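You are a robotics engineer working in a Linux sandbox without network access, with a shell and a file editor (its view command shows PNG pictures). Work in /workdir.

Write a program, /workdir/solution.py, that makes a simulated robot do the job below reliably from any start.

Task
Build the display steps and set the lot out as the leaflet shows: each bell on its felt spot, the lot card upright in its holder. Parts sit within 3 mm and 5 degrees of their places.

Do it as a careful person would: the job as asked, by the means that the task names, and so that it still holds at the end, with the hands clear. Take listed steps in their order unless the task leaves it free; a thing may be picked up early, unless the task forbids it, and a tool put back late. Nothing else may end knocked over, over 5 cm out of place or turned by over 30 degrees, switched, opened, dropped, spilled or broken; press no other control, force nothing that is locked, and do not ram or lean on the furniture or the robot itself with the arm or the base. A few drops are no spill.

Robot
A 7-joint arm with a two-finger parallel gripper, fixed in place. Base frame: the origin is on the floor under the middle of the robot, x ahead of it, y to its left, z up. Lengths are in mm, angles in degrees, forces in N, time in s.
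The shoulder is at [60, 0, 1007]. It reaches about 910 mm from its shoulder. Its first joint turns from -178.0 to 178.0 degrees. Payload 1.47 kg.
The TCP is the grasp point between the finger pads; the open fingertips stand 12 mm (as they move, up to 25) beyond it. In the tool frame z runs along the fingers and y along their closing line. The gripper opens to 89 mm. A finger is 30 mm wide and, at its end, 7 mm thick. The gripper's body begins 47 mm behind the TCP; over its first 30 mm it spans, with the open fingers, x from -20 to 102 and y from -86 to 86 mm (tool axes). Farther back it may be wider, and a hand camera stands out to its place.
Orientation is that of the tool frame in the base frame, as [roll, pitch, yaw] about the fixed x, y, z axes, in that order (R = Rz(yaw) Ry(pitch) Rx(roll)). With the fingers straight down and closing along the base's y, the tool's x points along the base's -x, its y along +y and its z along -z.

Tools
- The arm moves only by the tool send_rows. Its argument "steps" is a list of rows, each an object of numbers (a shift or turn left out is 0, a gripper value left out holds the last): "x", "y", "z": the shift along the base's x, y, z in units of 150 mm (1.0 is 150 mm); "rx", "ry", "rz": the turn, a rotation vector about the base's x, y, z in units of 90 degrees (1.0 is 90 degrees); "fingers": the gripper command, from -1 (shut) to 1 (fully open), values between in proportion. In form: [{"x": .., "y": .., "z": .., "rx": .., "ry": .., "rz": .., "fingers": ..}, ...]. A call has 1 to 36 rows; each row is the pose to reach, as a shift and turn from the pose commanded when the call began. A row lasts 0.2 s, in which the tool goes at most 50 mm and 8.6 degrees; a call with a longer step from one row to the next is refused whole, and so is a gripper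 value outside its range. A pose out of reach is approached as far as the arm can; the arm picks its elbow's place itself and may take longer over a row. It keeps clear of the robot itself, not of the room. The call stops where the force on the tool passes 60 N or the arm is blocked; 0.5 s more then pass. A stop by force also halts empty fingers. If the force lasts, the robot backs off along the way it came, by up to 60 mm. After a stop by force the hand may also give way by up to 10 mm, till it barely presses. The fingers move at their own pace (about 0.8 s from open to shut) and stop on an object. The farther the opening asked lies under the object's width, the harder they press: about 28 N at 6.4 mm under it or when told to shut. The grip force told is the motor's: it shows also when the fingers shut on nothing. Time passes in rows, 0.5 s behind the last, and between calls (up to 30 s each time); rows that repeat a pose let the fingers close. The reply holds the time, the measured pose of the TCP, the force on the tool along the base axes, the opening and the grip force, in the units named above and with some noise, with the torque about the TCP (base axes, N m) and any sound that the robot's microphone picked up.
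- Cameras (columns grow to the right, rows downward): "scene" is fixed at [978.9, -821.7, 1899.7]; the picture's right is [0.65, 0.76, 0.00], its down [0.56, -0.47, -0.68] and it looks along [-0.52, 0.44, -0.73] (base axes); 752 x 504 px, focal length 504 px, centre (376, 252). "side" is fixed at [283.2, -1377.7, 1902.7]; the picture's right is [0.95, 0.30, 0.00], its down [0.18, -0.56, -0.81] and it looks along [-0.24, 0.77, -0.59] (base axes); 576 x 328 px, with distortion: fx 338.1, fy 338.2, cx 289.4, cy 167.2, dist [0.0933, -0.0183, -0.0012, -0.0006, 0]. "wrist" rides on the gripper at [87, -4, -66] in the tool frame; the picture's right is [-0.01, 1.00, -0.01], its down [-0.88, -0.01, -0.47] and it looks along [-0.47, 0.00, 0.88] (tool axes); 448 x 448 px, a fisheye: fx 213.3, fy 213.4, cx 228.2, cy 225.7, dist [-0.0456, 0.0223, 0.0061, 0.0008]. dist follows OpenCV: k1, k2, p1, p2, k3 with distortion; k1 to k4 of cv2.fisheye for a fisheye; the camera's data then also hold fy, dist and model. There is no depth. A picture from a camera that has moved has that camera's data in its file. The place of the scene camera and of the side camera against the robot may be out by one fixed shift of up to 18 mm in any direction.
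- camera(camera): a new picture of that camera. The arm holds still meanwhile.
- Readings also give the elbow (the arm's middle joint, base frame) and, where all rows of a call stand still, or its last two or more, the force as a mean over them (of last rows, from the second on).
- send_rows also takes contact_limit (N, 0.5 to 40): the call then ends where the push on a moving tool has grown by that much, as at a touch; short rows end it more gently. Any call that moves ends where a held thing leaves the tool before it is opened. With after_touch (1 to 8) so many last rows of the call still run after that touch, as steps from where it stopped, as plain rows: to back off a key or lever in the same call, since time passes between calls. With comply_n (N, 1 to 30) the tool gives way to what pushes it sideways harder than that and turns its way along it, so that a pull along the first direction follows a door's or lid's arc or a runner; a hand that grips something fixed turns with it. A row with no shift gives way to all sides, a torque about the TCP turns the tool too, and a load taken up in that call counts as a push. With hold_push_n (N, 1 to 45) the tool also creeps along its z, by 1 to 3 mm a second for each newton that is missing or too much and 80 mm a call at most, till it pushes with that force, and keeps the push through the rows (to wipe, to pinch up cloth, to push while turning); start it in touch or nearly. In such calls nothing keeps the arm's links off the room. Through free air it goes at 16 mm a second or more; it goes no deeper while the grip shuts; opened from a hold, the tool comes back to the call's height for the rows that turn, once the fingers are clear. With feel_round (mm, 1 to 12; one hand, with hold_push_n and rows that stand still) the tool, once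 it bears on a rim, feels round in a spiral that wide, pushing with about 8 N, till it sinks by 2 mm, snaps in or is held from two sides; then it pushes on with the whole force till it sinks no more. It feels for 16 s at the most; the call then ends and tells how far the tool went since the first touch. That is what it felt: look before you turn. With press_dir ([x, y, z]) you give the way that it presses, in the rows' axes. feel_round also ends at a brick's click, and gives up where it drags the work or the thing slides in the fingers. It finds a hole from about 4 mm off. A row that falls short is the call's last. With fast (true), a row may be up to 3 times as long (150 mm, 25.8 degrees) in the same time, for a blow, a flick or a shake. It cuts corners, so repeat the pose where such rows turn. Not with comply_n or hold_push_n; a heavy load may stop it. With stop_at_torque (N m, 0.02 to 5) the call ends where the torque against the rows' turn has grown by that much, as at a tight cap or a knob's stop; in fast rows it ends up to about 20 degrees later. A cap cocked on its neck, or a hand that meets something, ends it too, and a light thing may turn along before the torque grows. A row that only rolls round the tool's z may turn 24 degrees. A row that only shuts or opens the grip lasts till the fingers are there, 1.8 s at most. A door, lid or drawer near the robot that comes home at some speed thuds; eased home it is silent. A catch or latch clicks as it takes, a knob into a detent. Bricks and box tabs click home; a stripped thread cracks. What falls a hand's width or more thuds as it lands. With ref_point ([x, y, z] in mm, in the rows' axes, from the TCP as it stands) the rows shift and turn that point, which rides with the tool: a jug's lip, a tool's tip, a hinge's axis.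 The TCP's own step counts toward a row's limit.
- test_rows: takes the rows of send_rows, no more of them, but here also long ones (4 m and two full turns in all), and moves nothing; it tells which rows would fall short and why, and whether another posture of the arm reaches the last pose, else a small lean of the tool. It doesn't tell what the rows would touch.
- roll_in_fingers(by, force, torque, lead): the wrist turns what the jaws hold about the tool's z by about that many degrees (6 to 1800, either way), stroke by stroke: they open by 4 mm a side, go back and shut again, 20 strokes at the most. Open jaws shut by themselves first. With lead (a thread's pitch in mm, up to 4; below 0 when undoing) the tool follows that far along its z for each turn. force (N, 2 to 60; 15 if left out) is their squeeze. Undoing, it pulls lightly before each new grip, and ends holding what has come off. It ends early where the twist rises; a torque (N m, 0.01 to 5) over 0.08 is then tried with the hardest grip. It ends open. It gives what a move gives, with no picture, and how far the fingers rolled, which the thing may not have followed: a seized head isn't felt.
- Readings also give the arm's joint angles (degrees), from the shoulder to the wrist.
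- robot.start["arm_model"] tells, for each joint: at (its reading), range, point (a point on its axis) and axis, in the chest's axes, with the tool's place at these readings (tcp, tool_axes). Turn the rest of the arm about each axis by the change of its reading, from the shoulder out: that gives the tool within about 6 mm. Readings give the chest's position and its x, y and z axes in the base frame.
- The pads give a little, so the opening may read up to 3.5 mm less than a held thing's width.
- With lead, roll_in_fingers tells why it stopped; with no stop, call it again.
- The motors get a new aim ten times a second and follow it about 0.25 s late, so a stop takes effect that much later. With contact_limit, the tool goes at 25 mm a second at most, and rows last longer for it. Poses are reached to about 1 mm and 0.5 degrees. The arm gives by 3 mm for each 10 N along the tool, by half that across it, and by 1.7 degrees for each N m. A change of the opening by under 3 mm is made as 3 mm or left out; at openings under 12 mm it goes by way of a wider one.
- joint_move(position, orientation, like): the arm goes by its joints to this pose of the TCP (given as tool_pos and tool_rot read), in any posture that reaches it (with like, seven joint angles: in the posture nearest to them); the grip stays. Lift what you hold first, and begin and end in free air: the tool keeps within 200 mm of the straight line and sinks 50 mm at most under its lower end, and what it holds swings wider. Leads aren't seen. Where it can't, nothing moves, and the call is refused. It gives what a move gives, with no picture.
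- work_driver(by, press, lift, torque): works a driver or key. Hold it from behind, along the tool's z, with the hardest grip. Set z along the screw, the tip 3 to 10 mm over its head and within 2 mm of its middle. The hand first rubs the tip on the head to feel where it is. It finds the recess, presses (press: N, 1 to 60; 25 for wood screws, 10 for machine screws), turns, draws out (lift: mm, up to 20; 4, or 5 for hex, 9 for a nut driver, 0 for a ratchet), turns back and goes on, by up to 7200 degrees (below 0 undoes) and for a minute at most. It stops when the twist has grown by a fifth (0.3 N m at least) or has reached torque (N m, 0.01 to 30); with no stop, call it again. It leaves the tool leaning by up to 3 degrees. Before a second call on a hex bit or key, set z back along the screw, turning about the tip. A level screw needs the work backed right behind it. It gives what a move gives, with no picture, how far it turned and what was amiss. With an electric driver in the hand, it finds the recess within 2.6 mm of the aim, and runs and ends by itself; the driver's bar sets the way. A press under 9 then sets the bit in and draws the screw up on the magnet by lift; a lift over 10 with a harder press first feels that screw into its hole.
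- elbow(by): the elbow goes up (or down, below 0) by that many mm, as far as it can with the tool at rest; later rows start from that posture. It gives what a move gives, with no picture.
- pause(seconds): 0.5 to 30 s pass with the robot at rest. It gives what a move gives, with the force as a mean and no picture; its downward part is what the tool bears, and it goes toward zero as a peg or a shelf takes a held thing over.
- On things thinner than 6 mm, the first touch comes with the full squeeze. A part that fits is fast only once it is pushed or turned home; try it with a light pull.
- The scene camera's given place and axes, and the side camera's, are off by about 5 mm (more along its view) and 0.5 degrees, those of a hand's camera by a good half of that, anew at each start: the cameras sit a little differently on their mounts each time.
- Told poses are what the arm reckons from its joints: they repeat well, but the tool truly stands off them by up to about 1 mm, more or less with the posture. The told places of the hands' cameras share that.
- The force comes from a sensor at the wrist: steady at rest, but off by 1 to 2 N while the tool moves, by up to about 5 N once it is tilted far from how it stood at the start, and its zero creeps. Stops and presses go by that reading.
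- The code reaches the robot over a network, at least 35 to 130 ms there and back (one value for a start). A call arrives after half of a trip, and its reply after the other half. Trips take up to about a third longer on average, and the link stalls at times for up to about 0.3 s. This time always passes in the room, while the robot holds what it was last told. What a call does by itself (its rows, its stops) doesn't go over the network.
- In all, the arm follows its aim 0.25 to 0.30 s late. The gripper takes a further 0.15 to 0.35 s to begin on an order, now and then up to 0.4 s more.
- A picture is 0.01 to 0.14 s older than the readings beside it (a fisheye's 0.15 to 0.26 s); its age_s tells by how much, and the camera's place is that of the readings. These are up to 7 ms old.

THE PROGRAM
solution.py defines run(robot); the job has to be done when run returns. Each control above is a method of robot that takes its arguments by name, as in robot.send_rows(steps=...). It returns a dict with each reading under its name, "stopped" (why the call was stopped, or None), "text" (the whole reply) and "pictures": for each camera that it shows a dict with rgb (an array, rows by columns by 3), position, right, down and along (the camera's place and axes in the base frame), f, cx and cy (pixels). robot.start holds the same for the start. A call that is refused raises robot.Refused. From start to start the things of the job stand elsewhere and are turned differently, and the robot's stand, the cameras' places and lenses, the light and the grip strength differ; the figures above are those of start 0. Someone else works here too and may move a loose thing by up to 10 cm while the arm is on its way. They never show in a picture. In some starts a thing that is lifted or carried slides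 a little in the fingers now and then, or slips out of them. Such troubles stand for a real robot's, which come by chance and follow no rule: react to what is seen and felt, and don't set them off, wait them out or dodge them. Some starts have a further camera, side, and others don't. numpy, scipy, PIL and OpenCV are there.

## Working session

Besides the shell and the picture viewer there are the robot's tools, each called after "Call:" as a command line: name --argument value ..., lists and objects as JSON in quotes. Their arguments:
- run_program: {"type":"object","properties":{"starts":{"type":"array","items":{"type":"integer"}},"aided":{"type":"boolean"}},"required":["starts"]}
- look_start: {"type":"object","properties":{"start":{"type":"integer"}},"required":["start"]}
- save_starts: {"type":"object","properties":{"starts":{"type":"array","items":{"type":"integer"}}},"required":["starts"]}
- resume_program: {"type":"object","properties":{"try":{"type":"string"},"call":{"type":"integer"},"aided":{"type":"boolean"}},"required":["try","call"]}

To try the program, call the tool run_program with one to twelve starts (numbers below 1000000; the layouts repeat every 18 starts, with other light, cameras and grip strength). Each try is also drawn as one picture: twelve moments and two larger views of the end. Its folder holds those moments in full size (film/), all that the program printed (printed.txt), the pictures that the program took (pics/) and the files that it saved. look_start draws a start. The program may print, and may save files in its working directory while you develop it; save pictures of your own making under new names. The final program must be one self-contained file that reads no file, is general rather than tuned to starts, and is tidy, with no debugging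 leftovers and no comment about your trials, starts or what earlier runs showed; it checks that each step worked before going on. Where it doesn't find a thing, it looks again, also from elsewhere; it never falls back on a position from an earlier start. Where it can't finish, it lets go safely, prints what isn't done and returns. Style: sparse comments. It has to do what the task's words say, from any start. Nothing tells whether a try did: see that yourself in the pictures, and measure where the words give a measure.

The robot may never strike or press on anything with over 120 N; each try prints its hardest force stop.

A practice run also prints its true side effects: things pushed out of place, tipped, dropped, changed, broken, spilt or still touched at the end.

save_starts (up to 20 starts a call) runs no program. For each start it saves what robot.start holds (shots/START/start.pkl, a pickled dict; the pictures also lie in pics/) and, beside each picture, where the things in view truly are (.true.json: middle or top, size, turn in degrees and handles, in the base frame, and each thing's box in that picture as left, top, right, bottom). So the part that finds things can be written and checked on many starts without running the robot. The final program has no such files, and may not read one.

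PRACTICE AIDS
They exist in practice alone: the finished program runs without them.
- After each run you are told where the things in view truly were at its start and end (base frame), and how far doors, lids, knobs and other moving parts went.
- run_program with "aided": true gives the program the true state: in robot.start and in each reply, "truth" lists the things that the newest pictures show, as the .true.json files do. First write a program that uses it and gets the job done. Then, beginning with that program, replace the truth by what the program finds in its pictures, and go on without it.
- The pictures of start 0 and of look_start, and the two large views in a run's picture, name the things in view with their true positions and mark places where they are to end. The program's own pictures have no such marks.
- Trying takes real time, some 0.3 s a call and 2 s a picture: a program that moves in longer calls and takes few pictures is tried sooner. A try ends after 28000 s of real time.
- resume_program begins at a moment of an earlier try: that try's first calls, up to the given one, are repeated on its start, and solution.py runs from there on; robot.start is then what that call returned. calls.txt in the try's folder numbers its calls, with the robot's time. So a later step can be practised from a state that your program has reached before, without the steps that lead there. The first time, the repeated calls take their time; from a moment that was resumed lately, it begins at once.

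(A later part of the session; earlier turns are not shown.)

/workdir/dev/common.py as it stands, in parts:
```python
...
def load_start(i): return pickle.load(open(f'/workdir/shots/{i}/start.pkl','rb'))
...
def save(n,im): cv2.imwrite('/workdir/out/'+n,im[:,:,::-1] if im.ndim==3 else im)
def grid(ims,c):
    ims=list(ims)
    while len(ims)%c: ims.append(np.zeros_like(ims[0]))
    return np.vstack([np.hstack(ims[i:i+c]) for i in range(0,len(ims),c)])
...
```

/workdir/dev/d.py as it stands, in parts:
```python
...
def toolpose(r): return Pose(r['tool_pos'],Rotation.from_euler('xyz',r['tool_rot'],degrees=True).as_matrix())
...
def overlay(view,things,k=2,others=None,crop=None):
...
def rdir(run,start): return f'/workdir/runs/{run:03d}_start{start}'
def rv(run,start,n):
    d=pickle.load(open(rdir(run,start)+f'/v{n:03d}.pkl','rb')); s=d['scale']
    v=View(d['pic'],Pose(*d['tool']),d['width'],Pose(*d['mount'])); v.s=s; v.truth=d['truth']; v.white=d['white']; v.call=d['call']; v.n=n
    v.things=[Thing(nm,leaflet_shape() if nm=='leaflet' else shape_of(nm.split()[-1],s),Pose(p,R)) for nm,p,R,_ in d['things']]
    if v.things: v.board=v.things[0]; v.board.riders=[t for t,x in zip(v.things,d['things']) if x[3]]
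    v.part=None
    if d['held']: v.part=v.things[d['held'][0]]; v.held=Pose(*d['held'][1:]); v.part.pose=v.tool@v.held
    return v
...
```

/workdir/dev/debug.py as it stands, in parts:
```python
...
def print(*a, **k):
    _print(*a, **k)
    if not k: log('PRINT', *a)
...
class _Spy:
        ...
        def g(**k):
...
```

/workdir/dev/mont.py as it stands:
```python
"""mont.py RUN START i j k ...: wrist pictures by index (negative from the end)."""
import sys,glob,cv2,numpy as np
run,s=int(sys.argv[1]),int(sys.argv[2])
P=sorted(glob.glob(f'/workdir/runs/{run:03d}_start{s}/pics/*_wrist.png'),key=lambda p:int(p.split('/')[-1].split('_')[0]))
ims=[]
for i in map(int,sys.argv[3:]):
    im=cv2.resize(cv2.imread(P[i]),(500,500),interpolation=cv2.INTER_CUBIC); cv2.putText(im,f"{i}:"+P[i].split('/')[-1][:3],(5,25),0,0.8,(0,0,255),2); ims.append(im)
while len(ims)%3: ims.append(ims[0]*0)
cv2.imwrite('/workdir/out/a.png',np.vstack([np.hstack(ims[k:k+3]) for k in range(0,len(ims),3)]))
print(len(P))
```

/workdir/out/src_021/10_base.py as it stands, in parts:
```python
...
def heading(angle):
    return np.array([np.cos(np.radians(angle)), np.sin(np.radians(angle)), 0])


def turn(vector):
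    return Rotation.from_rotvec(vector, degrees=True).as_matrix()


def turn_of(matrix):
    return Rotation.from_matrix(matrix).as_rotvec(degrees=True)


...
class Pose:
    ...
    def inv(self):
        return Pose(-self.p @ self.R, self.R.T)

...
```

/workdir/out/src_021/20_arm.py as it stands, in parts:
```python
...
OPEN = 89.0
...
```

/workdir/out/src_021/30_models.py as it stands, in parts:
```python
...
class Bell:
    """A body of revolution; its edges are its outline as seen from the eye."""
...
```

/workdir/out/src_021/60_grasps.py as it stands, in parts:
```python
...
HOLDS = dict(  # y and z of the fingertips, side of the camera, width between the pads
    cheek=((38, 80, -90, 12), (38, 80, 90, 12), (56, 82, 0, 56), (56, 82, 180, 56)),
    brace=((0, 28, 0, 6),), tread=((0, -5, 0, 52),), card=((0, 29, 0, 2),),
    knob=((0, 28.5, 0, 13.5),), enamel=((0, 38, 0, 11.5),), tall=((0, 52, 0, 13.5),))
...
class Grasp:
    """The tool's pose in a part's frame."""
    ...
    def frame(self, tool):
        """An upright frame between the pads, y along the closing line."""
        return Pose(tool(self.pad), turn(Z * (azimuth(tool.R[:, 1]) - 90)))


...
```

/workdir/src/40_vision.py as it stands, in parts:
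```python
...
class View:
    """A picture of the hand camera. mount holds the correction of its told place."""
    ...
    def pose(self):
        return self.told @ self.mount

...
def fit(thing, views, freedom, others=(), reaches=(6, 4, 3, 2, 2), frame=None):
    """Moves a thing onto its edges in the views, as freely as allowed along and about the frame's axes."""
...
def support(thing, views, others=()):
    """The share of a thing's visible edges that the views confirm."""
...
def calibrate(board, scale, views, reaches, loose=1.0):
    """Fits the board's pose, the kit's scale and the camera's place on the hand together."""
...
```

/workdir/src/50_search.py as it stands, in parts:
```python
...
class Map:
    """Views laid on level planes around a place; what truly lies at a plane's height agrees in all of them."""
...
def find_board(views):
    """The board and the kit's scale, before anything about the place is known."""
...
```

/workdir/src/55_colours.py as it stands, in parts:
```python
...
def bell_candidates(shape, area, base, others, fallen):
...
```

```bash
cd /workdir; grep -E "held|pick|PRINT" runs/023_start60/log.txt | cut -c1-140; grep -E "held|pick|PRINT" runs/023_start58/log.txt | cut -c1-140; grep -E "held|pick|PRINT" runs/021_start50/log.txt | head -30 | cut -c1-140; cat dev/d.py; cat dev/t35.py; grep -h SLID runs/0[12]*/log.txt | awk '{print $5,$6}' | sed 's/ [0-9.]*$//' | sort | uniq -c
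```

```text
 102.8 c54 pick cheek w -0.02 lean 0 side -90 [ 0.4  0.4 -0.2]
 114.1 c60   held v16 cheek 0.72 [ 0.4 -0.4 -0. ] [-0.  -0.2 -0.1] w 11.20 lag [-0.3  -0.08] 
 119.0 c64   held v17 cheek 0.79 [ 0.3 -0.3  0.1] [-0.  -0.2 -0.1] w 11.20 lag [-0.27  0.22] 
 127.1 c70   held v18 cheek 0.81 [ 0.1 -0.2 -0. ] [ 0.  -0.3 -0.1] w 11.20 lag [0. 0.] 
 152.4 c89 pick cheek w -0.02 lean 0 side -90 [0.1 0.  0. ]
 163.5 c95   held v23 cheek 0.51 [ 0.7  0.  -9.1] [ 0.  -3.6 -0.1] w 11.20 lag [-0.22 -0.34] SLID
 168.0 c99   held v24 cheek 0.65 [  0.1   0.2 -13.5] [ 0.  -3.1  0.1] w 11.20 lag [-0.01 -0.02] SLID
 190.2 c117   held v25 cheek 0.65 [  0.5   0.5 -13.8] [ 0.  -4.3  0. ] w 11.20 lag [-0.9  0.6] SLID
 212.8 c135   held v26 cheek 0.64 [  0.4   0.3 -12.8] [ 0.  -5.4 -0.2] w 11.20 lag [-0.4  0.2] SLID
 234.2 c153   held v27 cheek 0.65 [  0.4   0.4 -13.4] [ 0.  -6.3 -0.3] w 11.20 lag [0.6 0.8] SLID
 256.1 c171   held v28 cheek 0.64 [  0.8   0.4 -14. ] [ 0.  -7.9 -0.3] w 11.20 lag [-0.1  0. ] SLID
 277.7 c189   held v29 cheek 0.65 [  0.5   0.2 -14.1] [ 0.  -8.1 -0.2] w 11.20 lag [0.2 0. ] SLID
 298.6 c207   held v30 cheek 0.69 [  0.5   0.2 -14.6] [ 0.  -7.9  0. ] w 11.20 lag [0.4 0.1] SLID
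 321.3 c225   held v31 cheek 0.67 [  0.6   0.6 -14.7] [ 0.  -7.3 -0.1] w 11.20 lag [0.2 0.1] SLID
 342.1 c243   held v32 cheek 0.67 [  0.9   0.5 -14.8] [ 0.  -7.  -0.2] w 11.20 lag [0.5 0.2] SLID
 342.1 c243 PRINT Setting the cheek: the cheek did not go in.
 347.9 c248   held v33 cheek 0.62 [  1.1   0.1 -16.4] [ 0.  -6.8 -0.2] w 11.20 lag [-0.13 -0.38] SLID
 351.8 c252   held v34 cheek 0.70 [  1.4   0.2 -17. ] [ 0.  -6.3 -0.2] w 11.20 lag [ 0.   -0.31] SLID
 360.0 c258   held v35 cheek 0.73 [  1.9   0.2 -17.3] [ 0.  -6.  -0.2] w 11.20 lag [0.  0.1] SLID
 364.9 c262 PRINT Stopped because the test ends here. Not done: brace, tread, tread, tread, nickel tall, copper tall, brass tall, blue ename
 101.4 c54 pick cheek w 0.17 lean 0 side -90 [ 0.3 -0.   0.2]
 110.9 c60   held v16 cheek 0.75 [0. 0. 0.] [ 0.  -0.3  0. ] w 11.60 lag [ 0.35 -0.55] 
 115.7 c64   held v17 cheek 0.82 [0.  0.1 0.3] [ 0.  -0.2  0. ] w 11.60 lag [ 0.56 -0.24] 
 123.8 c70   held v18 cheek 0.83 [ 0.1  0.2 -0. ] [ 0.  -0.1 -0. ] w 11.60 lag [0. 0.] 
 147.4 c89 pick cheek w 0.17 lean 0 side -90 [ 0.3 -0.2  0.2]
 150.2 c92 STOPPED stopped in row 2: the held thing left the tool; the commanded pose is now the measured one
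 151.3 c92 PRINT Setting the cheek: the part slipped out of the fingers.
 214.7 c118 pick cheek w 0.17 lean 0 side -90 [ 0.1  0.  -0.3]
 224.6 c124   held v29 cheek 0.72 [ 0.1 -0.1 -0.1] [-0. -0. -0.] w 11.60 lag [0.09 0.1 ] 
 229.4 c128   held v30 cheek 0.83 [-0.2 -0.3 -0.2] [-0. -0. -0.] w 11.60 lag [-0.09 -0.47] 
 237.4 c134   held v31 cheek 0.81 [-0.1  0.   0.3] [-0.  -0.2 -0.1] w 11.60 lag [0.1 0.2] 
 242.2 c138 PRINT Stopped because the test ends here. Not done: brace, tread, tread, tread, nickel tall, copper tall, brass tall, blue ename
  99.2 c54 pick cheek w -0.17 lean 10 side 90 [ 0.7 -0.5 -0.2]
 107.0 c60   held v16 cheek 0.72 [ 0.4  0.5 -0.1] [-0.  -0.2 -0.1] w 11.50 lag [-0.01 -0.  ] 
 111.6 c64   held v17 cheek 0.83 [ 0.2  0.4 -0. ] [-0.  -0.3  0. ] w 11.50 lag [-0.35  0.09] 
 130.8 c82   held v18 cheek 0.83 [ 0.3  0.3 -0.1] [-0.  -0.7  0.2] w 11.50 lag [-0.4 -0.8] 
 150.2 c100   held v19 cheek 0.80 [ 0.2  0.4 -0.3] [-0.  -0.8  0.1] w 11.50 lag [0.4 0.5] 
 169.8 c118   held v20 cheek 0.78 [0.2 0.6 0.3] [-0.  -1.2  0. ] w 11.50 lag [0.2 0.6] 
 189.4 c136   held v21 cheek 0.78 [0.  0.6 0.1] [-0.  -1.4  0.1] w 11.50 lag [0.1 0.8] 
 208.9 c154   held v22 cheek 0.79 [0.1 0.6 0.5] [-0.  -1.5  0. ] w 11.50 lag [1.3 0. ] 
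 230.2 c172   held v23 cheek 0.85 [0.  0.6 0.4] [-0.  -1.8  0.2] w 11.50 lag [0.1 0. ] 
 254.7 c191 pick cheek w -0.17 lean 15 side -90 [-0.2 -0.4 -0.2]
 255.7 c193 STOPPED stopped in row 3: the held thing left the tool; the commanded pose is now the measured one
 256.9 c193 PRINT Setting the cheek: the part slipped out of the fingers.
 320.7 c220 pick cheek w -0.17 lean 15 side -90 [ 0.6 -0.3 -0.1]
 324.6 c224 STOPPED the held thing left the tool; the commanded pose is now the measured one
 328.2 c224 PRINT Setting the cheek: the part slipped out of the fingers.
 384.7 c250 pick cheek w -0.17 lean 0 side -90 [-0.3 -0.6  0.4]
 389.4 c255   held v40 cheek 0.85 [-0.3  0.2 -0.2] [ 0.  -0.2  0.1] w 11.50 lag [ 0.02 -0.49] 
 393.1 c259   held v41 cheek 0.89 [-0.3  0.3 -0.3] [ 0.  -0.1  0.1] w 11.50 lag [-0.45 -0.01] 
 400.9 c265   held v42 cheek 0.90 [-0.3  0.1 -0.3] [ 0.  -0.2  0.1] w 11.50 lag [0. 0.] 
 433.7 c294 pick brace w 0.17 lean 0 side 0 [ 0.4 -0.1 -0.2]
 442.1 c300   held v50 brace 0.85 [ 0.4 -0.4  0.4] [ 0. -0.  0.] w 6.00 lag [ 0.17 -0.39] 
 445.7 c304   held v51 brace 0.75 [ 0.5 -0.6  1.8] [-0.  -0.1 -0. ] w 6.00 lag [0.13 0.01] 
 461.3 c314   held v52 brace 0.79 [ 0.5 -0.4  1.8] [ 0.  -0.1  0.1] w 6.00 lag [0.1 0. ] 
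 488.9 c337 pick tread w -0.05 lean 0 side 0 [ 0.5  0.3 -0.2]
 497.4 c343   held v57 tread 0.87 [ 0.4 -0.6 -0.4] [-0.  -0.3  0. ] w 50.50 lag [-0.09 -0.15] 
 501.8 c347   held v58 tread 0.84 [ 0.  -0.8 -0.4] [ 0.  -0.3  0.1] w 50.50 lag [0.14 0.34] 
 509.9 c353   held v59 tread 0.88 [-0.1 -0.7 -0. ] [ 0.  -0.3  0.1] w 50.50 lag [0.1 0.1] 
 534.6 c374 pick tread w -0.05 lean 0 side 0 [-0.2 -0.   0.5]
 543.0 c380   held v64 tread 0.91 [-0.2 -0.3 -0.4] [ 0.  -0.4  0. ] w 50.50 lag [-0.39  0.06] 
 547.1 c384   held v65 tread 0.83 [-0.3 -0.5  0. ] [ 0.  -0.3  0. ] w 50.50 lag [0.02 0.31] 
import glob as _g, time
from common import *
_src=''.join(open(f).read() for f in sorted(_g.glob('/workdir/src/[1-8]*.py')))
open('/tmp/core.py','w').write(_src)
exec(compile(_src,'/tmp/core.py','exec'))
IDS=[0,1,2,3,4,5,6,7,8,10,11,13]
def toolpose(r): return Pose(r['tool_pos'],Rotation.from_euler('xyz',r['tool_rot'],degrees=True).as_matrix())
def data(i,run=7):
    d=pickle.load(open(f'/workdir/runs/{run:03d}_start{i}/data.pkl','rb')); m=Pose(); V={}
    for v in d['views']: V.setdefault(v['tag'],[]).append(View(v['pic'],toolpose(v['reply']),v['reply']['grip_width'],m))
    return d['truth'],V,m
def tpose(t,dz=0): return Pose([*t['centre'][:2],(t['foot_top_z'][0]+t['centre'][2]-t['size'][2]/2)/2+dz],turn(Z*t['yaw']))
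def tscale(T): return sum(max(t['size'][:2]) for t in T if t['name'] in('display board','slotted brace'))/424
def overlay(view,things,k=2,others=None,crop=None):
    im=cv2.resize((255*(view.rgb/255)**.75).astype(np.uint8),None,fx=k,fy=k,interpolation=cv2.INTER_CUBIC)
    for t in things:
        p,tg=visible_edges(view,t,things if others is None else others)
        o,s,_=measure_edges(view,p,tg,3)
        for q,g in zip(view.project(p),s*np.exp(-(o/1.2)**2)):
            cv2.circle(im,tuple(np.round(((q+.5)*k-.5)*8).astype(int)),6,(0,255,255) if g>.4 else (255,0,255),-1,cv2.LINE_AA,3)
    if crop:
        c=view.project(things[0].pose(things[0].shape.boxes.reshape(-1,3).mean(0)))*k; w,h=crop
        x=int(np.clip(c[0]-w/2,0,im.shape[1]-w));y=int(np.clip(c[1]-h/2,0,im.shape[0]-h)); im=im[y:y+h,x:x+w]
    return im
def calib(i):
    T,V,m=data(i); f=f'/workdir/out/cal{i}.pkl'
    b,s,mp,mR=pickle.load(open(f,'rb')); m.p,m.R=mp,mR
    return T,V,Thing('board',board_shape(s),Pose(*b)),s
def rdir(run,start): return f'/workdir/runs/{run:03d}_start{start}'
def rv(run,start,n):
    d=pickle.load(open(rdir(run,start)+f'/v{n:03d}.pkl','rb')); s=d['scale']
    v=View(d['pic'],Pose(*d['tool']),d['width'],Pose(*d['mount'])); v.s=s; v.truth=d['truth']; v.white=d['white']; v.call=d['call']; v.n=n
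    v.things=[Thing(nm,leaflet_shape() if nm=='leaflet' else shape_of(nm.split()[-1],s),Pose(p,R)) for nm,p,R,_ in d['things']]
    if v.things: v.board=v.things[0]; v.board.riders=[t for t,x in zip(v.things,d['things']) if x[3]]
    v.part=None
    if d['held']: v.part=v.things[d['held'][0]]; v.held=Pose(*d['held'][1:]); v.part.pose=v.tool@v.held
    return v
def show(v,things=None,k=2,box=None):
    im=overlay(v,[t for t in v.things if t not in v.board.riders] if things is None else things,k,v.things)
    if box: im=im[int(box[1]*k):int(box[3]*k),int(box[0]*k):int(box[2]*k)].copy()
    cv2.putText(im,'v%d'%v.n,(4,16),0,.6,(255,255,0),2); return im
HALF=dict(cheek=59.5,brace=24.6,tread=4.3,knob=22,enamel=31.5,tall=42,board=-3,card=26)
def nviews(run,start): return len(_g.glob(rdir(run,start)+'/v*.pkl'))
def true_of(v,t):
    c=t.pose(Z*HALF[t.kind]*v.s)
    m=[x for x in v.truth or [] if all(w in x['name'] for w in t.name.split())]
    return (min(m,key=lambda x:np.linalg.norm(x['centre']-c)),c) if m else (None,c)
def scene_of(v,run,st):
    d=pickle.load(open(rdir(run,st)+f'/v{v.n:03d}.pkl','rb')); sc=Scene.__new__(Scene); sc.kin=Kinematics(load_start(0))
    sc.board,sc.things,sc.scale,sc.white,sc.plan,sc.trays,sc.last_seen=v.board,list(v.things),v.s,v.white,d['plan'],d['trays'],{'x':0}
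    return sc
from d import *
import sys
ims=[show(rv(*a),[],1.5) for a in eval(sys.argv[1])]
save('a.png',grid(ims,2))
      3 blue enamel
     17 brace
      4 brass knob
      4 brass tall
      9 card
     52 cheek
      6 copper knob
     15 green enamel
      3 nickel knob
     27 red enamel
     39 tread
```

```bash
cd /workdir/dev; cat > t42.py <<'EOF'
from d import *
ims=[]
for st,f in ((58,'074'),(58,'078'),(60,'073'),(60,'078')):
    v=rv(23,st,17); d=pickle.load(open(rdir(23,st)+'/v017.pkl','rb')); pic=dict(d['pic']); pic['rgb']=cv2.imread(rdir(22,st)+f'/pics/{f}_wrist.png')[...,::-1].copy()
    w=View(pic,v.tool,v.width,v.mount); part=v.part; g=Grasp('cheek',HOLDS['cheek'][0],0,v.s); fr=g.frame(v.tool); base=part.pose; R=[]
    for al,dr,ti in itertools.product((-4,0,4),range(0,22,3),range(-15,16,3)):
        part.pose=fr@Pose((al,0,-dr),turn(Y*ti))@fr.inv@base
        s=fit(part,[w],(2,.5,2,0,2,.3),(),(4,3,2,2),frame=fr); c=fr.inv@part.pose@base.inv@fr
        R.append((s,c.p.round(1),turn_of(c.R).round(1),part.pose))
    R.sort(key=lambda r:-r[0]); print(st,f)
    for r in R[:24:3]: print('  %.2f'%r[0],r[1],r[2])
    part.pose=R[0][3]; ims.append(overlay(w,[part],3)[100:1000,500:850])
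save('b.png',np.hstack(ims))
EOF
python3 t42.py; cd ..; python3 dev/mont.py 22 63 -1 >/dev/null; grep -n camera runs/022_start63/calls.txt | awk '{print NR": "$1" "$2}' | sed -n '108,135p' | tr '\n' ';'
```

```text
58 074
  0.69 [  4.7  -0.1 -23.2] [ 0.  -2.6  0.1]
  0.69 [  5.1  -0.2 -23.5] [ 0.  -2.1  0.1]
  0.68 [  4.7  -0.2 -23.1] [ 0.  -2.1  0.1]
  0.60 [  4.    0.1 -21.5] [ 0.  -3.5  0.2]
  0.58 [  4.    0.1 -20.9] [ 0.  -3.4  0.2]
  0.56 [  3.1   0.1 -19.6] [ 0.  -9.2  0.4]
  0.56 [  2.9   0.1 -19.4] [ 0.  -9.5  0.4]
  0.56 [  1.6   0.3 -17.5] [ 0.  -5.8  0.4]
58 078
  0.80 [  4.9   0.4 -23.1] [ 0.  -1.  -0.2]
  0.80 [  4.8   0.4 -23. ] [ 0.  -1.1 -0.3]
  0.71 [  3.3   0.6 -20.1] [-0.  -2.8 -0.2]
  0.68 [  1.7   0.7 -17.5] [-0.  -4.6 -0.2]
  0.67 [  1.2   0.6 -22.4] [-0.  -4.5 -0.2]
  0.66 [  1.    0.6 -22.5] [-0.  -5.4 -0.2]
  0.65 [  2.8   0.7 -15.6] [ 0.  -3.3 -0.2]
  0.63 [  4.1   0.6 -21.1] [ 0.   2.1 -0.3]
60 073
  0.70 [  6.1   0.1 -22. ] [ 0.  -1.5 -0. ]
  0.69 [  5.9   0.1 -21.9] [-0.  -1.7 -0. ]
  0.64 [  5.2   0.2 -20.6] [ 0.  -2.5  0. ]
  0.57 [  2.6   0.2 -21.6] [ 0.  -5.2  0.2]
  0.56 [  1.8   0.2 -21.6] [ 0.  -7.4  0.2]
  0.55 [  4.    0.2 -20.1] [ 0. -0. -0.]
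  0.54 [  3.6   0.1 -17.7] [ 0.  -6.4  0.1]
  0.53 [  2.6   0.3 -19.2] [ 0.  -0.3 -0. ]
60 078
  0.77 [  6.1  -0.1 -21.9] [ 0.  -1.3 -0.1]
  0.77 [  5.9  -0.1 -21.8] [-0.  -1.5 -0. ]
  0.76 [  5.7  -0.1 -21.6] [ 0.  -1.8 -0. ]
  0.64 [  2.6   0.  -21.5] [ 0.  -4.8  0.2]
  0.62 [  2.2   0.  -16.3] [ 0.  -5.4  0. ]
  0.61 [  4.7  -0.  -17. ] [ 0.  -2.9 -0.1]
  0.61 [  1.6   0.1 -18.3] [-0.   0.3 -0.1]
  0.60 [  1.6   0.1 -18.2] [ 0.   0.4 -0.1]
108: 575:575 764.9;109: 581:581 774.1;110: 587:587 782.4;111: 590:590 784.8;112: 593:593 787.2;113: 598:598 795.4;114: 601:601 798.0;115: 608:608 805.7;116: 618:618 817.8;117: 623:623 822.7;118: 626:626 825.2;119: 630:630 831.9;120: 633:633 835.3;121: 636:636 837.9;122: 639:639 843.6;123: 642:642 846.8;124: 645:645 849.6;125: 648:648 855.0;126: 653:653 859.8;127: 658:658 865.3;128: 664:664 876.1;129: 667:667 878.7;130: 673:673 887.2;131: 676:676 889.5;132: 679:679 891.8;133: 683:683 899.5;134: 686:686 902.8;135: 689:689 905.5;
```

View /workdir/out/b.png

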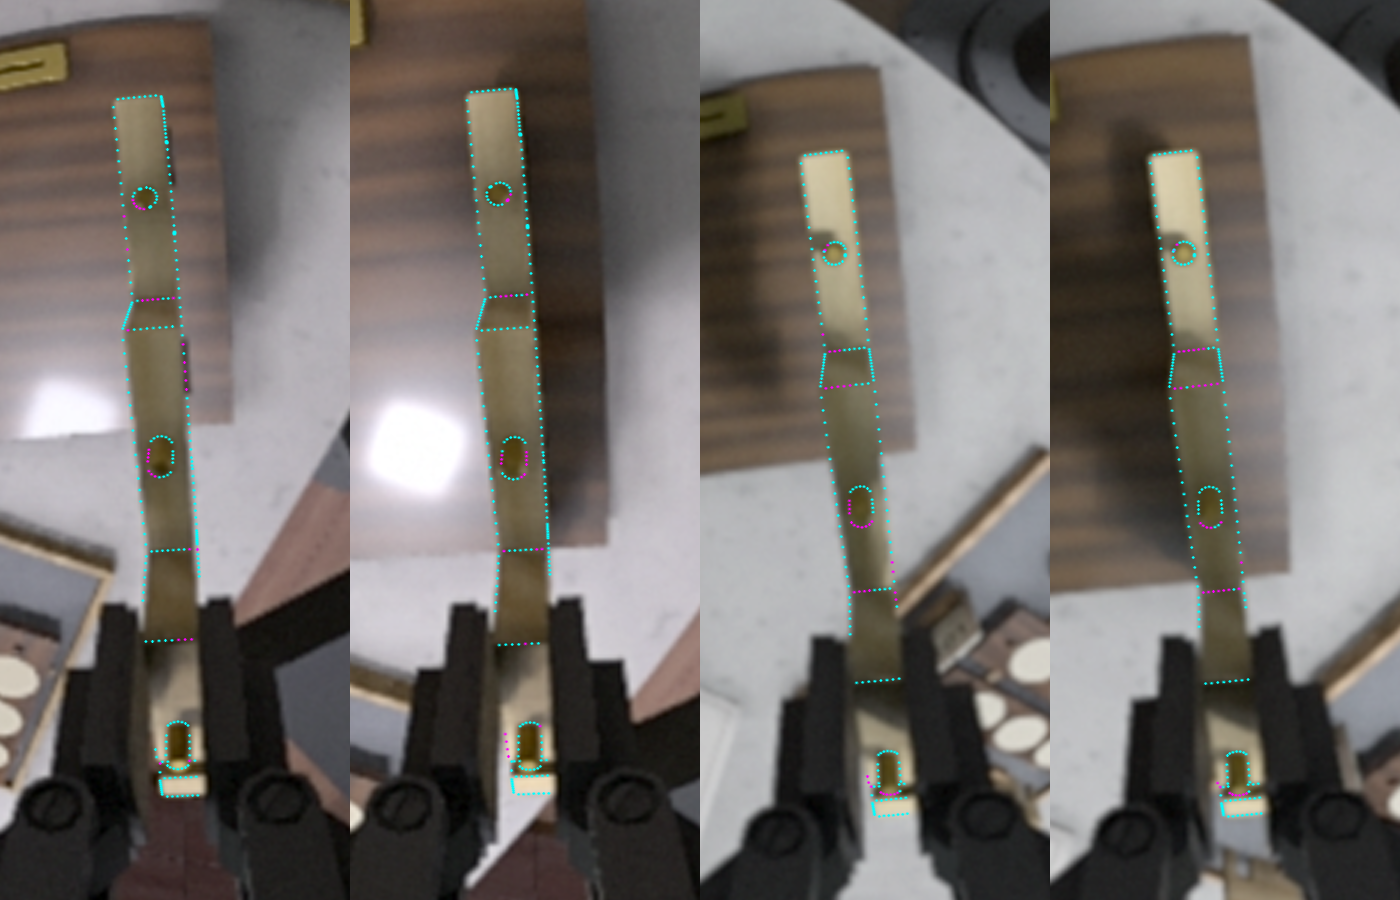

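```bash
cd /workdir; sed -n '596,626p' runs/022_start63/calls.txt | tr '\n' ';'; python3 dev/mont.py 22 63 112 113 114 115 116 117
```

```text
596 794.3 s send_rows;597 795.4 s pause;598 795.4 s camera;599 796.9 s send_rows;600 798.0 s pause;601 798.0 s camera;602 798.9 s send_rows;603 800.9 s send_rows;604 802.3 s send_rows;605 803.5 s send_rows;606 804.6 s pause;607 805.7 s pause;608 805.7 s camera;609 806.8 s send_rows;610 808.4 s send_rows;611 809.6 s send_rows;612 810.6 s pause;613 811.8 s send_rows;614 813.8 s send_rows;615 815.5 s joint_move;616 816.7 s send_rows;617 817.8 s pause;618 817.8 s camera;619 819.1 s send_rows;620 820.4 s joint_move;621 821.6 s send_rows;622 822.6 s pause;623 822.7 s camera;624 824.0 s joint_move;625 825.1 s pause;626 825.2 s camera;191
```

View /workdir/out/a.png

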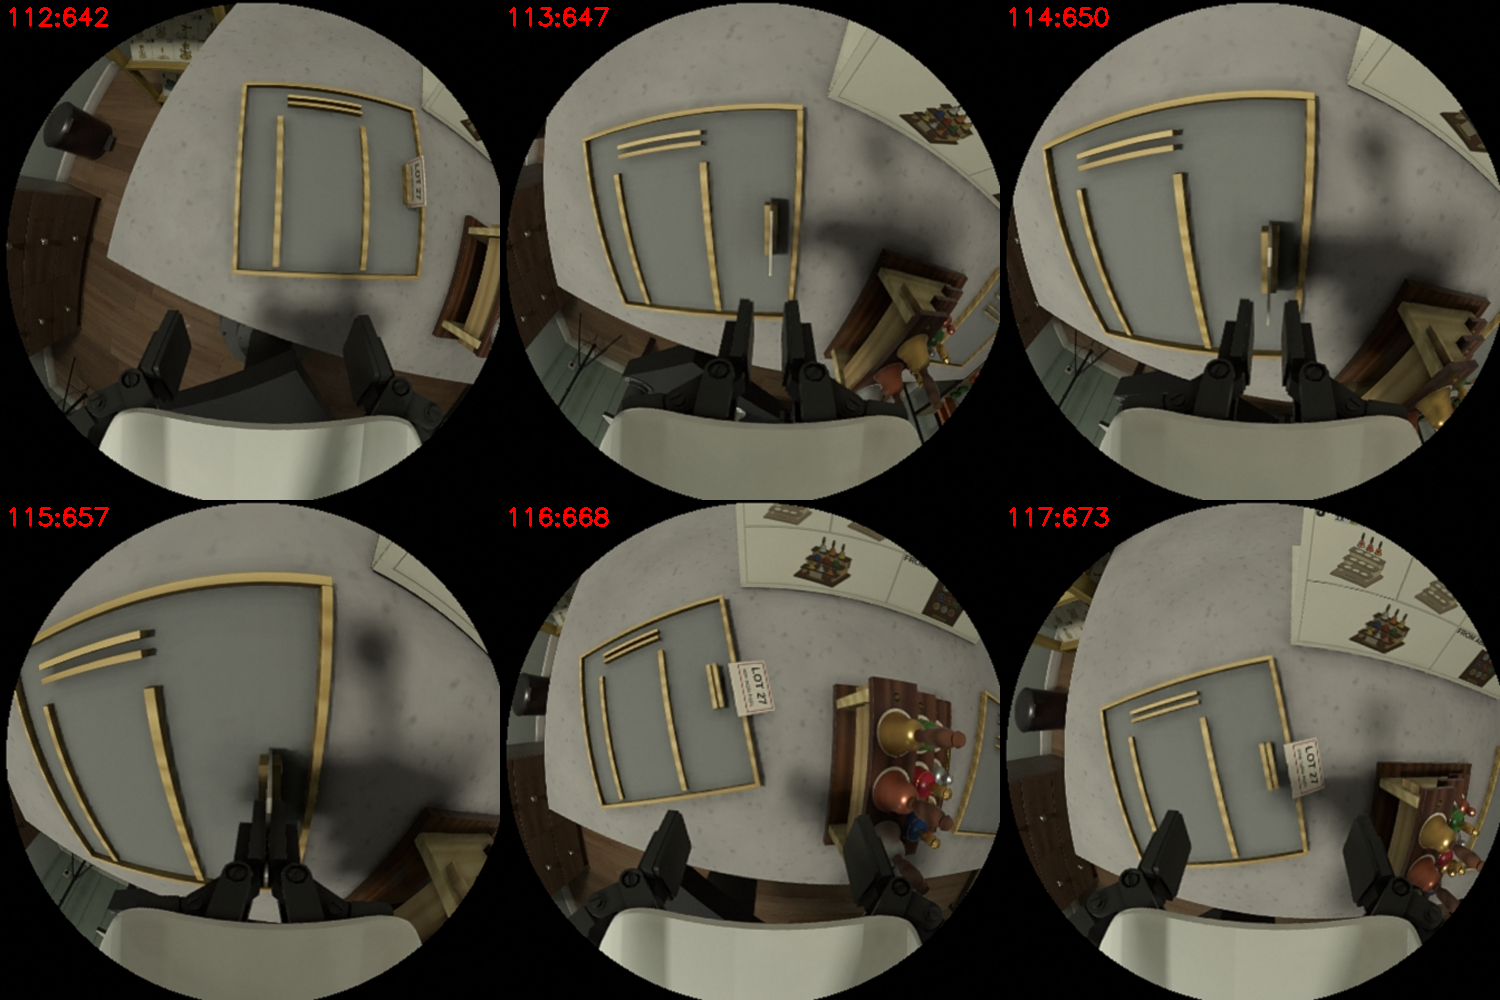

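```bash
cd /workdir; for d in runs/0{11,12,13,14,15,16,17,18,21,22}_start*; do [ -f $d/printed.txt ] && n=$(grep -c slipped $d/printed.txt) && echo "$d $(grep slipped $d/printed.txt | sed 's/Setting the //; s/: the part.*//' | tr '\n' ',' | cut -c1-120) -> $(tail -1 $d/printed.txt | cut -c1-50)"; done; for r in 010 011 012 013 014 015 016 017 018 019 020; do echo -n "$r: "; ls -d runs/${r}_* | sed 's/.*start//' | tr '\n' ' '; echo; done; for f in runs/0{11,12,13,14,15,16,17,18,21}_*/log.txt; do grep SLID $f | grep -E "cheek|brace|tread|card" | awk -v f=$f '{k=$5; if (k!=p || $1-t>40) print f,$0; p=k; t=$1}' | cut -c6-120; done
```

```text
runs/017_start14 card, -> []
runs/018_start19 green enamel,card, -> The steps are built and the lot is set out.
runs/018_start24 tread,tread, -> Stopped because the tread could not be set in its 
runs/018_start27 cheek, -> Stopped because the cheek could not be set in its 
runs/021_start49 cheek,tread,tread, -> The steps are built and the lot is set out.
runs/021_start50 cheek,cheek, -> The steps are built and the lot is set out.
runs/021_start54 red enamel,card, -> The steps are built and the lot is set out.
runs/022_start61 cheek,cheek,blue enamel,red enamel, -> The steps are built and the lot is set out.
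runs/022_start63 blue enamel,card, -> Stopped because not all of the lot could be set ou
010: 10 
011: 10 
012: 10 
013: 1 11 12 13 14 15 16 17 3 5 6 9 
014: 10 
015: 10 
016: 10 
017: 14 
018: 18 19 20 21 22 23 24 25 26 27 28 29 
019: 30 31 32 33 34 35 36 37 
020: 38 39 40 41 42 43 44 45 
013_start1/log.txt  101.0 c58   held v16 cheek 0.49 [-0.3 -0.  -5.2] [ 0.  -0.6 -0.6] w 54.10 lag [-0.54  0.11] SLI
013_start1/log.txt  291.5 c224   held v44 brace 0.79 [ 0.3 -0.2  4.4] [ 0.   2.9 -0. ] w 5.40 lag [-0.22 -0.33] SLI
013_start1/log.txt  342.6 c263   held v52 tread 0.87 [-0.4  0.1 -2.8] [ 0.  -0.2  0. ] w 49.30 lag [ 0.23 -0.15] SL
013_start1/log.txt  425.8 c331   held v66 tread 0.91 [-0.1 -0.2 -4. ] [ 0.  -0.1 -0.2] w 49.30 lag [-0.11 -0.48] SL
013_start11/log.txt  142.3 c90   held v23 cheek 0.76 [-0.  -0.2 -3.3] [-0.   0.  -0.1] w 55.60 lag [ 0.06 -0.05] SL
013_start11/log.txt  205.4 c140   held v35 brace 0.87 [-1.4 -0.  -0.5] [-0.  -3.   0.1] w 6.00 lag [-0.84  0.15] SL
013_start11/log.txt  247.3 c170   held v41 tread 0.94 [-0.   0.  -4.5] [-0.  -0.3  0. ] w 51.60 lag [-0.26  0.04] S
013_start13/log.txt  256.7 c198   held v47 tread 0.85 [ 0.6  0.2 -5.5] [-0.  -0.3 -0. ] w 51.10 lag [-0.77  0.6 ] S
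013_start14/log.txt  329.1 c246   held v56 tread 0.94 [-0.1 -0.  -5.4] [-0.  -0.4 -0.1] w 50.80 lag [ 0.45 -0.09] S
013_start15/log.txt  101.5 c59   held v16 cheek 0.87 [ 0.2  0.  -3.3] [-0.   3.4 -0.1] w 11.10 lag [0.59 0.07] SLID
013_start17/log.txt  347.3 c245   held v55 tread 0.94 [ 0.   0.3 -4.4] [ 0.  -0.2 -0.1] w 49.30 lag [-0.05 -0.11] S
013_start9/log.txt  210.0 c139   held v35 brace 0.89 [-0.5 -0.1  1.8] [ 0.  -3.1 -0. ] w 5.70 lag [-1.41 -1.1 ] SLI
018_start19/log.txt  275.9 c192   held v40 tread 0.87 [ 0.1  0.4 -4. ] [ 0.  -0.3  0.2] w 49.20 lag [0.53 0.86] SLI
018_start22/log.txt  199.2 c140   held v33 brace 0.85 [-0.1 -0.4 -4.4] [ 0.  -3.   0.1] w 5.70 lag [-0.1   0.09] SL
018_start27/log.txt  464.6 c390   held v40 cheek 0.87 [-0.3  0.1 -2.9] [0.  1.3 0.2] w 11.20 lag [ 0.02 -0.24] SLID
018_start27/log.txt  685.5 c597   held v53 cheek 0.85 [-0.2  0.2 -2.5] [0.  1.3 0.2] w 11.20 lag [-0.2  0. ] SLID
018_start27/log.txt  848.8 c750   held v63 cheek 0.85 [ 0.2  0.2 -2.3] [0.  1.2 0.1] w 11.20 lag [-0.2  0.1] SLID
021_start46/log.txt  270.3 c176   held v40 tread 0.85 [ -0.4  -0.2 -11. ] [ 0.  -0.6  0.2] w 50.70 lag [-0.2   1.28
021_start47/log.txt  155.4 c96   held v23 cheek 0.76 [-0.1 -0.2 -5.3] [-0.2 -0.1 -0.3] w 55.70 lag [-0.14  0.01] SL
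021_start47/log.txt  261.6 c176   held v40 tread 0.89 [-0.2 -0.4 -6.3] [-0.  -0.1 -0.1] w 51.60 lag [-0.27 -0.26] S
021_start48/log.txt  218.9 c153   held v33 brace 0.94 [-0.6 -0.5 -4.4] [ 0.  -3.   0.1] w 5.60 lag [0.14 0.14] SLID
021_start49/log.txt  305.4 c182   held v42 brace 0.91 [ 0.8 -0.2 -4.1] [-0.   0.  -0.1] w 5.90 lag [-0.09  0.29] SL
021_start50/log.txt  588.4 c417   held v71 tread 0.93 [ 0.1 -0.3 -4.2] [ 0.  -0.6 -0. ] w 50.80 lag [0.39 0.04] SLI
```

```bash
cd /workdir; cat dev/exp6.py dev/restore.py dev/exp4.py; python3 dev/mont.py 22 59 -1; grep camera runs/022_start59/calls.txt | awk '{print NR":"$1}' | sed -n '88,120p' | tr '\n' ' '
```

```text
_place = Job.place
def place(self, step):
    job, sc, arm = self, self.scene, self.arm; k = self.steps.index(step)
    if k in _STATE['drops']:
        _STATE['drops'].remove(k); rng = _STATE['rng']; tool = job.origin @ job.held.inv
        if rng.uniform() < (0.5 if k < 2 else 0):
            arm.move(job.above(tool, rng.uniform(60, 200)))
        else:
            arm.move(job.above(tool, 170)); a = arm.aim
            g = sc.board.pose(step.seat.p); f = rng.uniform(0.2, 1)
            arm.swing(job.kin.within_reach(Pose(a.p + (g - a.p) * [f, f, 0], turn(Z * rng.uniform(-30, 30)) @ a.R)))
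        log('PRINT DROP', step.name, (arm.pose.p - tool.p).round())
        arm.grip(job.grasp.width + 14); arm.grip(0)
        raise Trouble('test drop')
    _place(self, step)
Job.place = place
def run(robot):
    _STATE.clear(); job = Job(_Spy(robot)); sc, arm = job.scene, job.arm
    sc.survey(); job.steps = job.list_steps()
    rng = _STATE['rng'] = np.random.default_rng(int(sc.board.pose.p[0] * 100))
    _STATE['drops'] = [int(rng.integers(2)), int(rng.integers(3, 6))]
    try:
        for step in job.steps[:6]:
            job.carry_out(step)
            if not step.part: print('FAILED', step.name); break
        else: print('steps are built')
    except Exception: log(traceback.format_exc()); print(traceback.format_exc()[-400:])

def restore(robot, path):
    d = pickle.load(open(path, 'rb')); robot = _Spy(robot)
    if 'wrist' not in robot.start.get('pictures', {}): robot.start['pictures'] = robot.camera(camera='wrist')['pictures']
    st = pickle.load(open('/workdir/shots/0/start.pkl', 'rb'))
    r = robot.pause(seconds=0.5)
    for k, x in r.items():
        if k != 'pictures': robot.start[k] = x
    robot.start.setdefault('arm_model', st['arm_model'])
    job = Job(robot); sc = job.scene; s = sc.scale = d['scale']; sc.white = d['white']
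    sc.mount.p, sc.mount.R = d['mount']
    sc.things = [Thing(n, leaflet_shape() if n == 'leaflet' else shape_of(n.split()[-1], s), Pose(p, R)) for n, p, R, _ in d['things']]
    sc.board = sc.things[0]; sc.board.riders = [t for t, x in zip(sc.things, d['things']) if x[3]]
    sc.plan = d.get('plan') or [[f'{f} {k}' for f in fs] for k, fs in ROWS]; sc.trays = d.get('trays', {})
    job.steps = job.list_steps()
    for st in job.steps:
        for t in sc.board.riders:
            if t.name.split()[-1] == st.name.split()[-1] and np.linalg.norm(t.pose.p - sc.board.pose(st.seat.p)) < 9: st.part = t
    if d['held']: job.part = sc.things[d['held'][0]]; job.taken = job.held = Pose(*d['held'][1:])
    return job

def run(robot):
    job = restore(robot, '/workdir/runs/013_start14/v122.pkl'); sc, arm = job.scene, job.arm
    sc.last_seen['copper knob'] = arm.pose.p
    for step in job.steps:
        if step.part is None: job.carry_out(step)
    job.inspect([s for s in job.steps[3:] if s.part]); print([s.name for s in job.steps if not s.part])
136
88:449 89:455 90:458 91:469 92:473 93:479 94:485 95:488 96:500 97:503 98:506 99:510 100:513 101:519 102:522 103:525 104:529 105:534 106:537 107:540 108:544 109:547 110:553 111:556 112:559 113:563 114:566 115:577 116:581 117:587 118:593 119:596 120:607 
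```

```bash
cd /workdir; python3 dev/mont.py 22 59 94 95 97 100 102 105 109 110 114
```

```text
136
```

View /workdir/out/a.png

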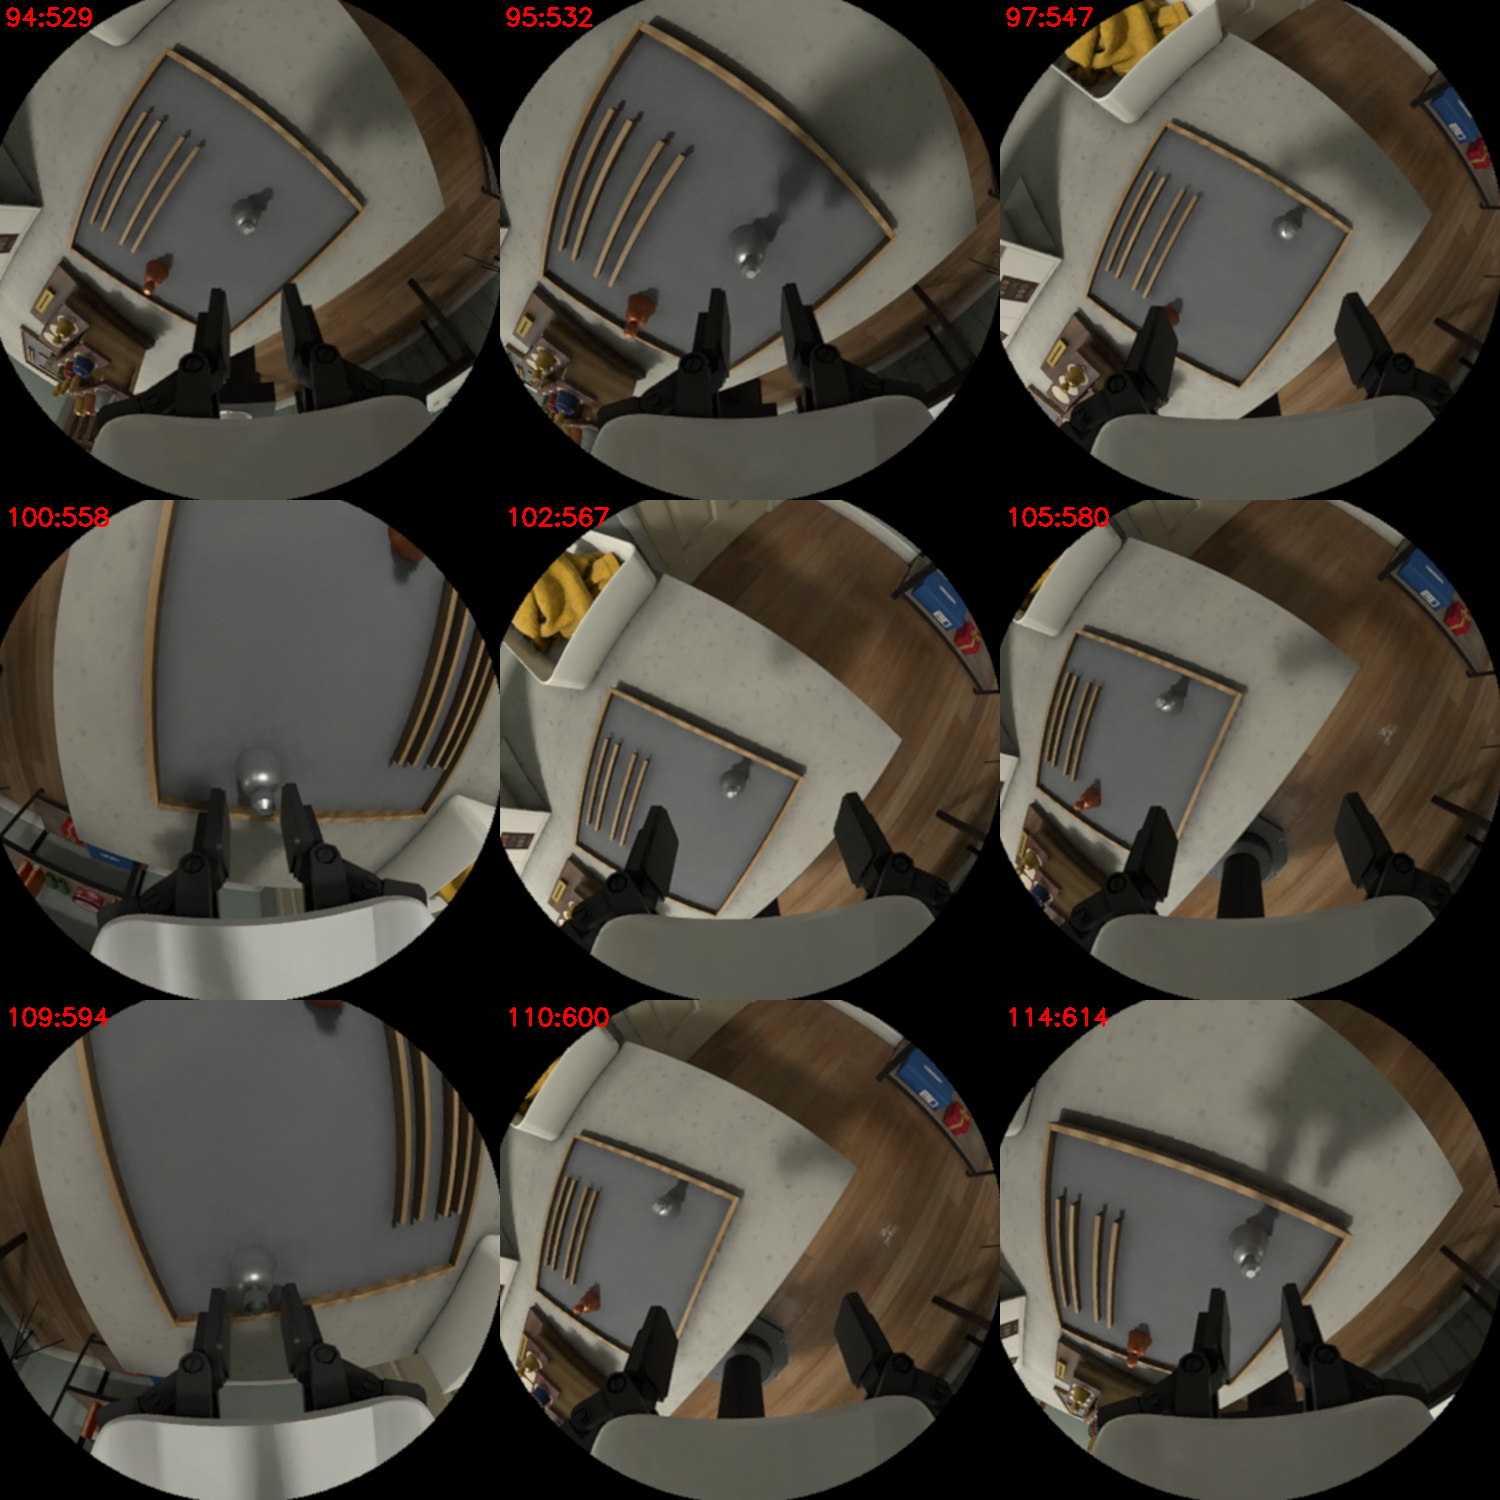

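```bash
cd /workdir/dev; cat > fin.py <<'EOF'
from d import *
import json
def final_views(run,st):
    """Views of a try without logs, with the camera's mount calibrated anew."""
    P=sorted(_g.glob(rdir(run,st)+'/pics/*_wrist.png'),key=lambda p:int(p.split('/')[-1].split('_')[0])); m=Pose(); V=[]
    for p in P:
        pic=json.load(open(p[:-4]+'.json')); pic['rgb']=cv2.imread(p)[...,::-1].copy(); V.append(View(pic,None,OPEN,m))
    s0=load_start(0); rel=(toolpose(s0).inv@View(s0['pictures']['wrist'],None,OPEN,m).told).inv
    for v in V: v.tool=v.told@rel
    b,s=find_board(V[1:4]); s=calibrate(b,s,V[1:10],(8,6,4,3,2,2,2))
    return V,b,s
EOF
cat > t43.py <<'EOF'
from fin import *
V,b,s=final_views(22,59); print(b.pose.p,s,b.support)
sh=Bell('knob',s); base=b.pose.p[2]-9.6*s
c=sorted(bell_candidates(sh,Map(V[96:99],(690,-110),150,1.5),base,[],False),key=lambda t:-t.support)
for t in c[:4]: print(t.pose.p,t.support)
t=c[0]; p=t.pose; rng=np.random.default_rng(0); ims=[]
for i in (99,100,104,108,109,113,114):
    v=V[i]; v.width=29; t.pose=p; s0=support(t,[v]); s1=fit(t,[v],(30,30,.1,0,0,20),(),(3,2,2)); d=t.pose.p-p.p; ims.append(overlay(v,[t],4,crop=(300,400)))
    e=[]
    for k in range(12):
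        t.pose=p+heading(k*30)*45; e.append(max(fit(t,[v],(30,30,.1,0,0,20),(),r) for r in ((3,2,2),(8,6,4,3,2,2))))
    print(i,'%.2f %.2f'%(s0,s1),d.round(1),'empty',np.sort(e).round(2))
save('b.png',grid(ims+ims[:1],4))
EOF
python3 t43.py; cd ..; grep -h "confirm.*nickel" runs/0{13,18,21}*/log.txt | awk '{print $7,$8}' | sort -k2 | head -20 | tr '\n' ';'
```

```text
True 0.37;True 0.39;True 0.40;True 0.40;True 0.41;True 0.42;True 0.42;True 0.42;True 0.42;True 0.42;True 0.43;True 0.44;True 0.45;True 0.45;True 0.45;True 0.45;True 0.45;True 0.45;True 0.45;True 0.45;Traceback (most recent call last):
  File "/workdir/dev/t43.py", line 2, in <module>
    V,b,s=final_views(22,59); print(b.pose.p,s,b.support)
          ~~~~~~~~~~~^^^^^^^
  File "/workdir/dev/fin.py", line 5, in final_views
    P=sorted(_g.glob(rdir(run,st)+'/pics/*_wrist.png'),key=lambda p:int(p.split('/')[-1].split('_')[0])); m=Pose(); V=[]
             ^^
NameError: name '_g' is not defined
```

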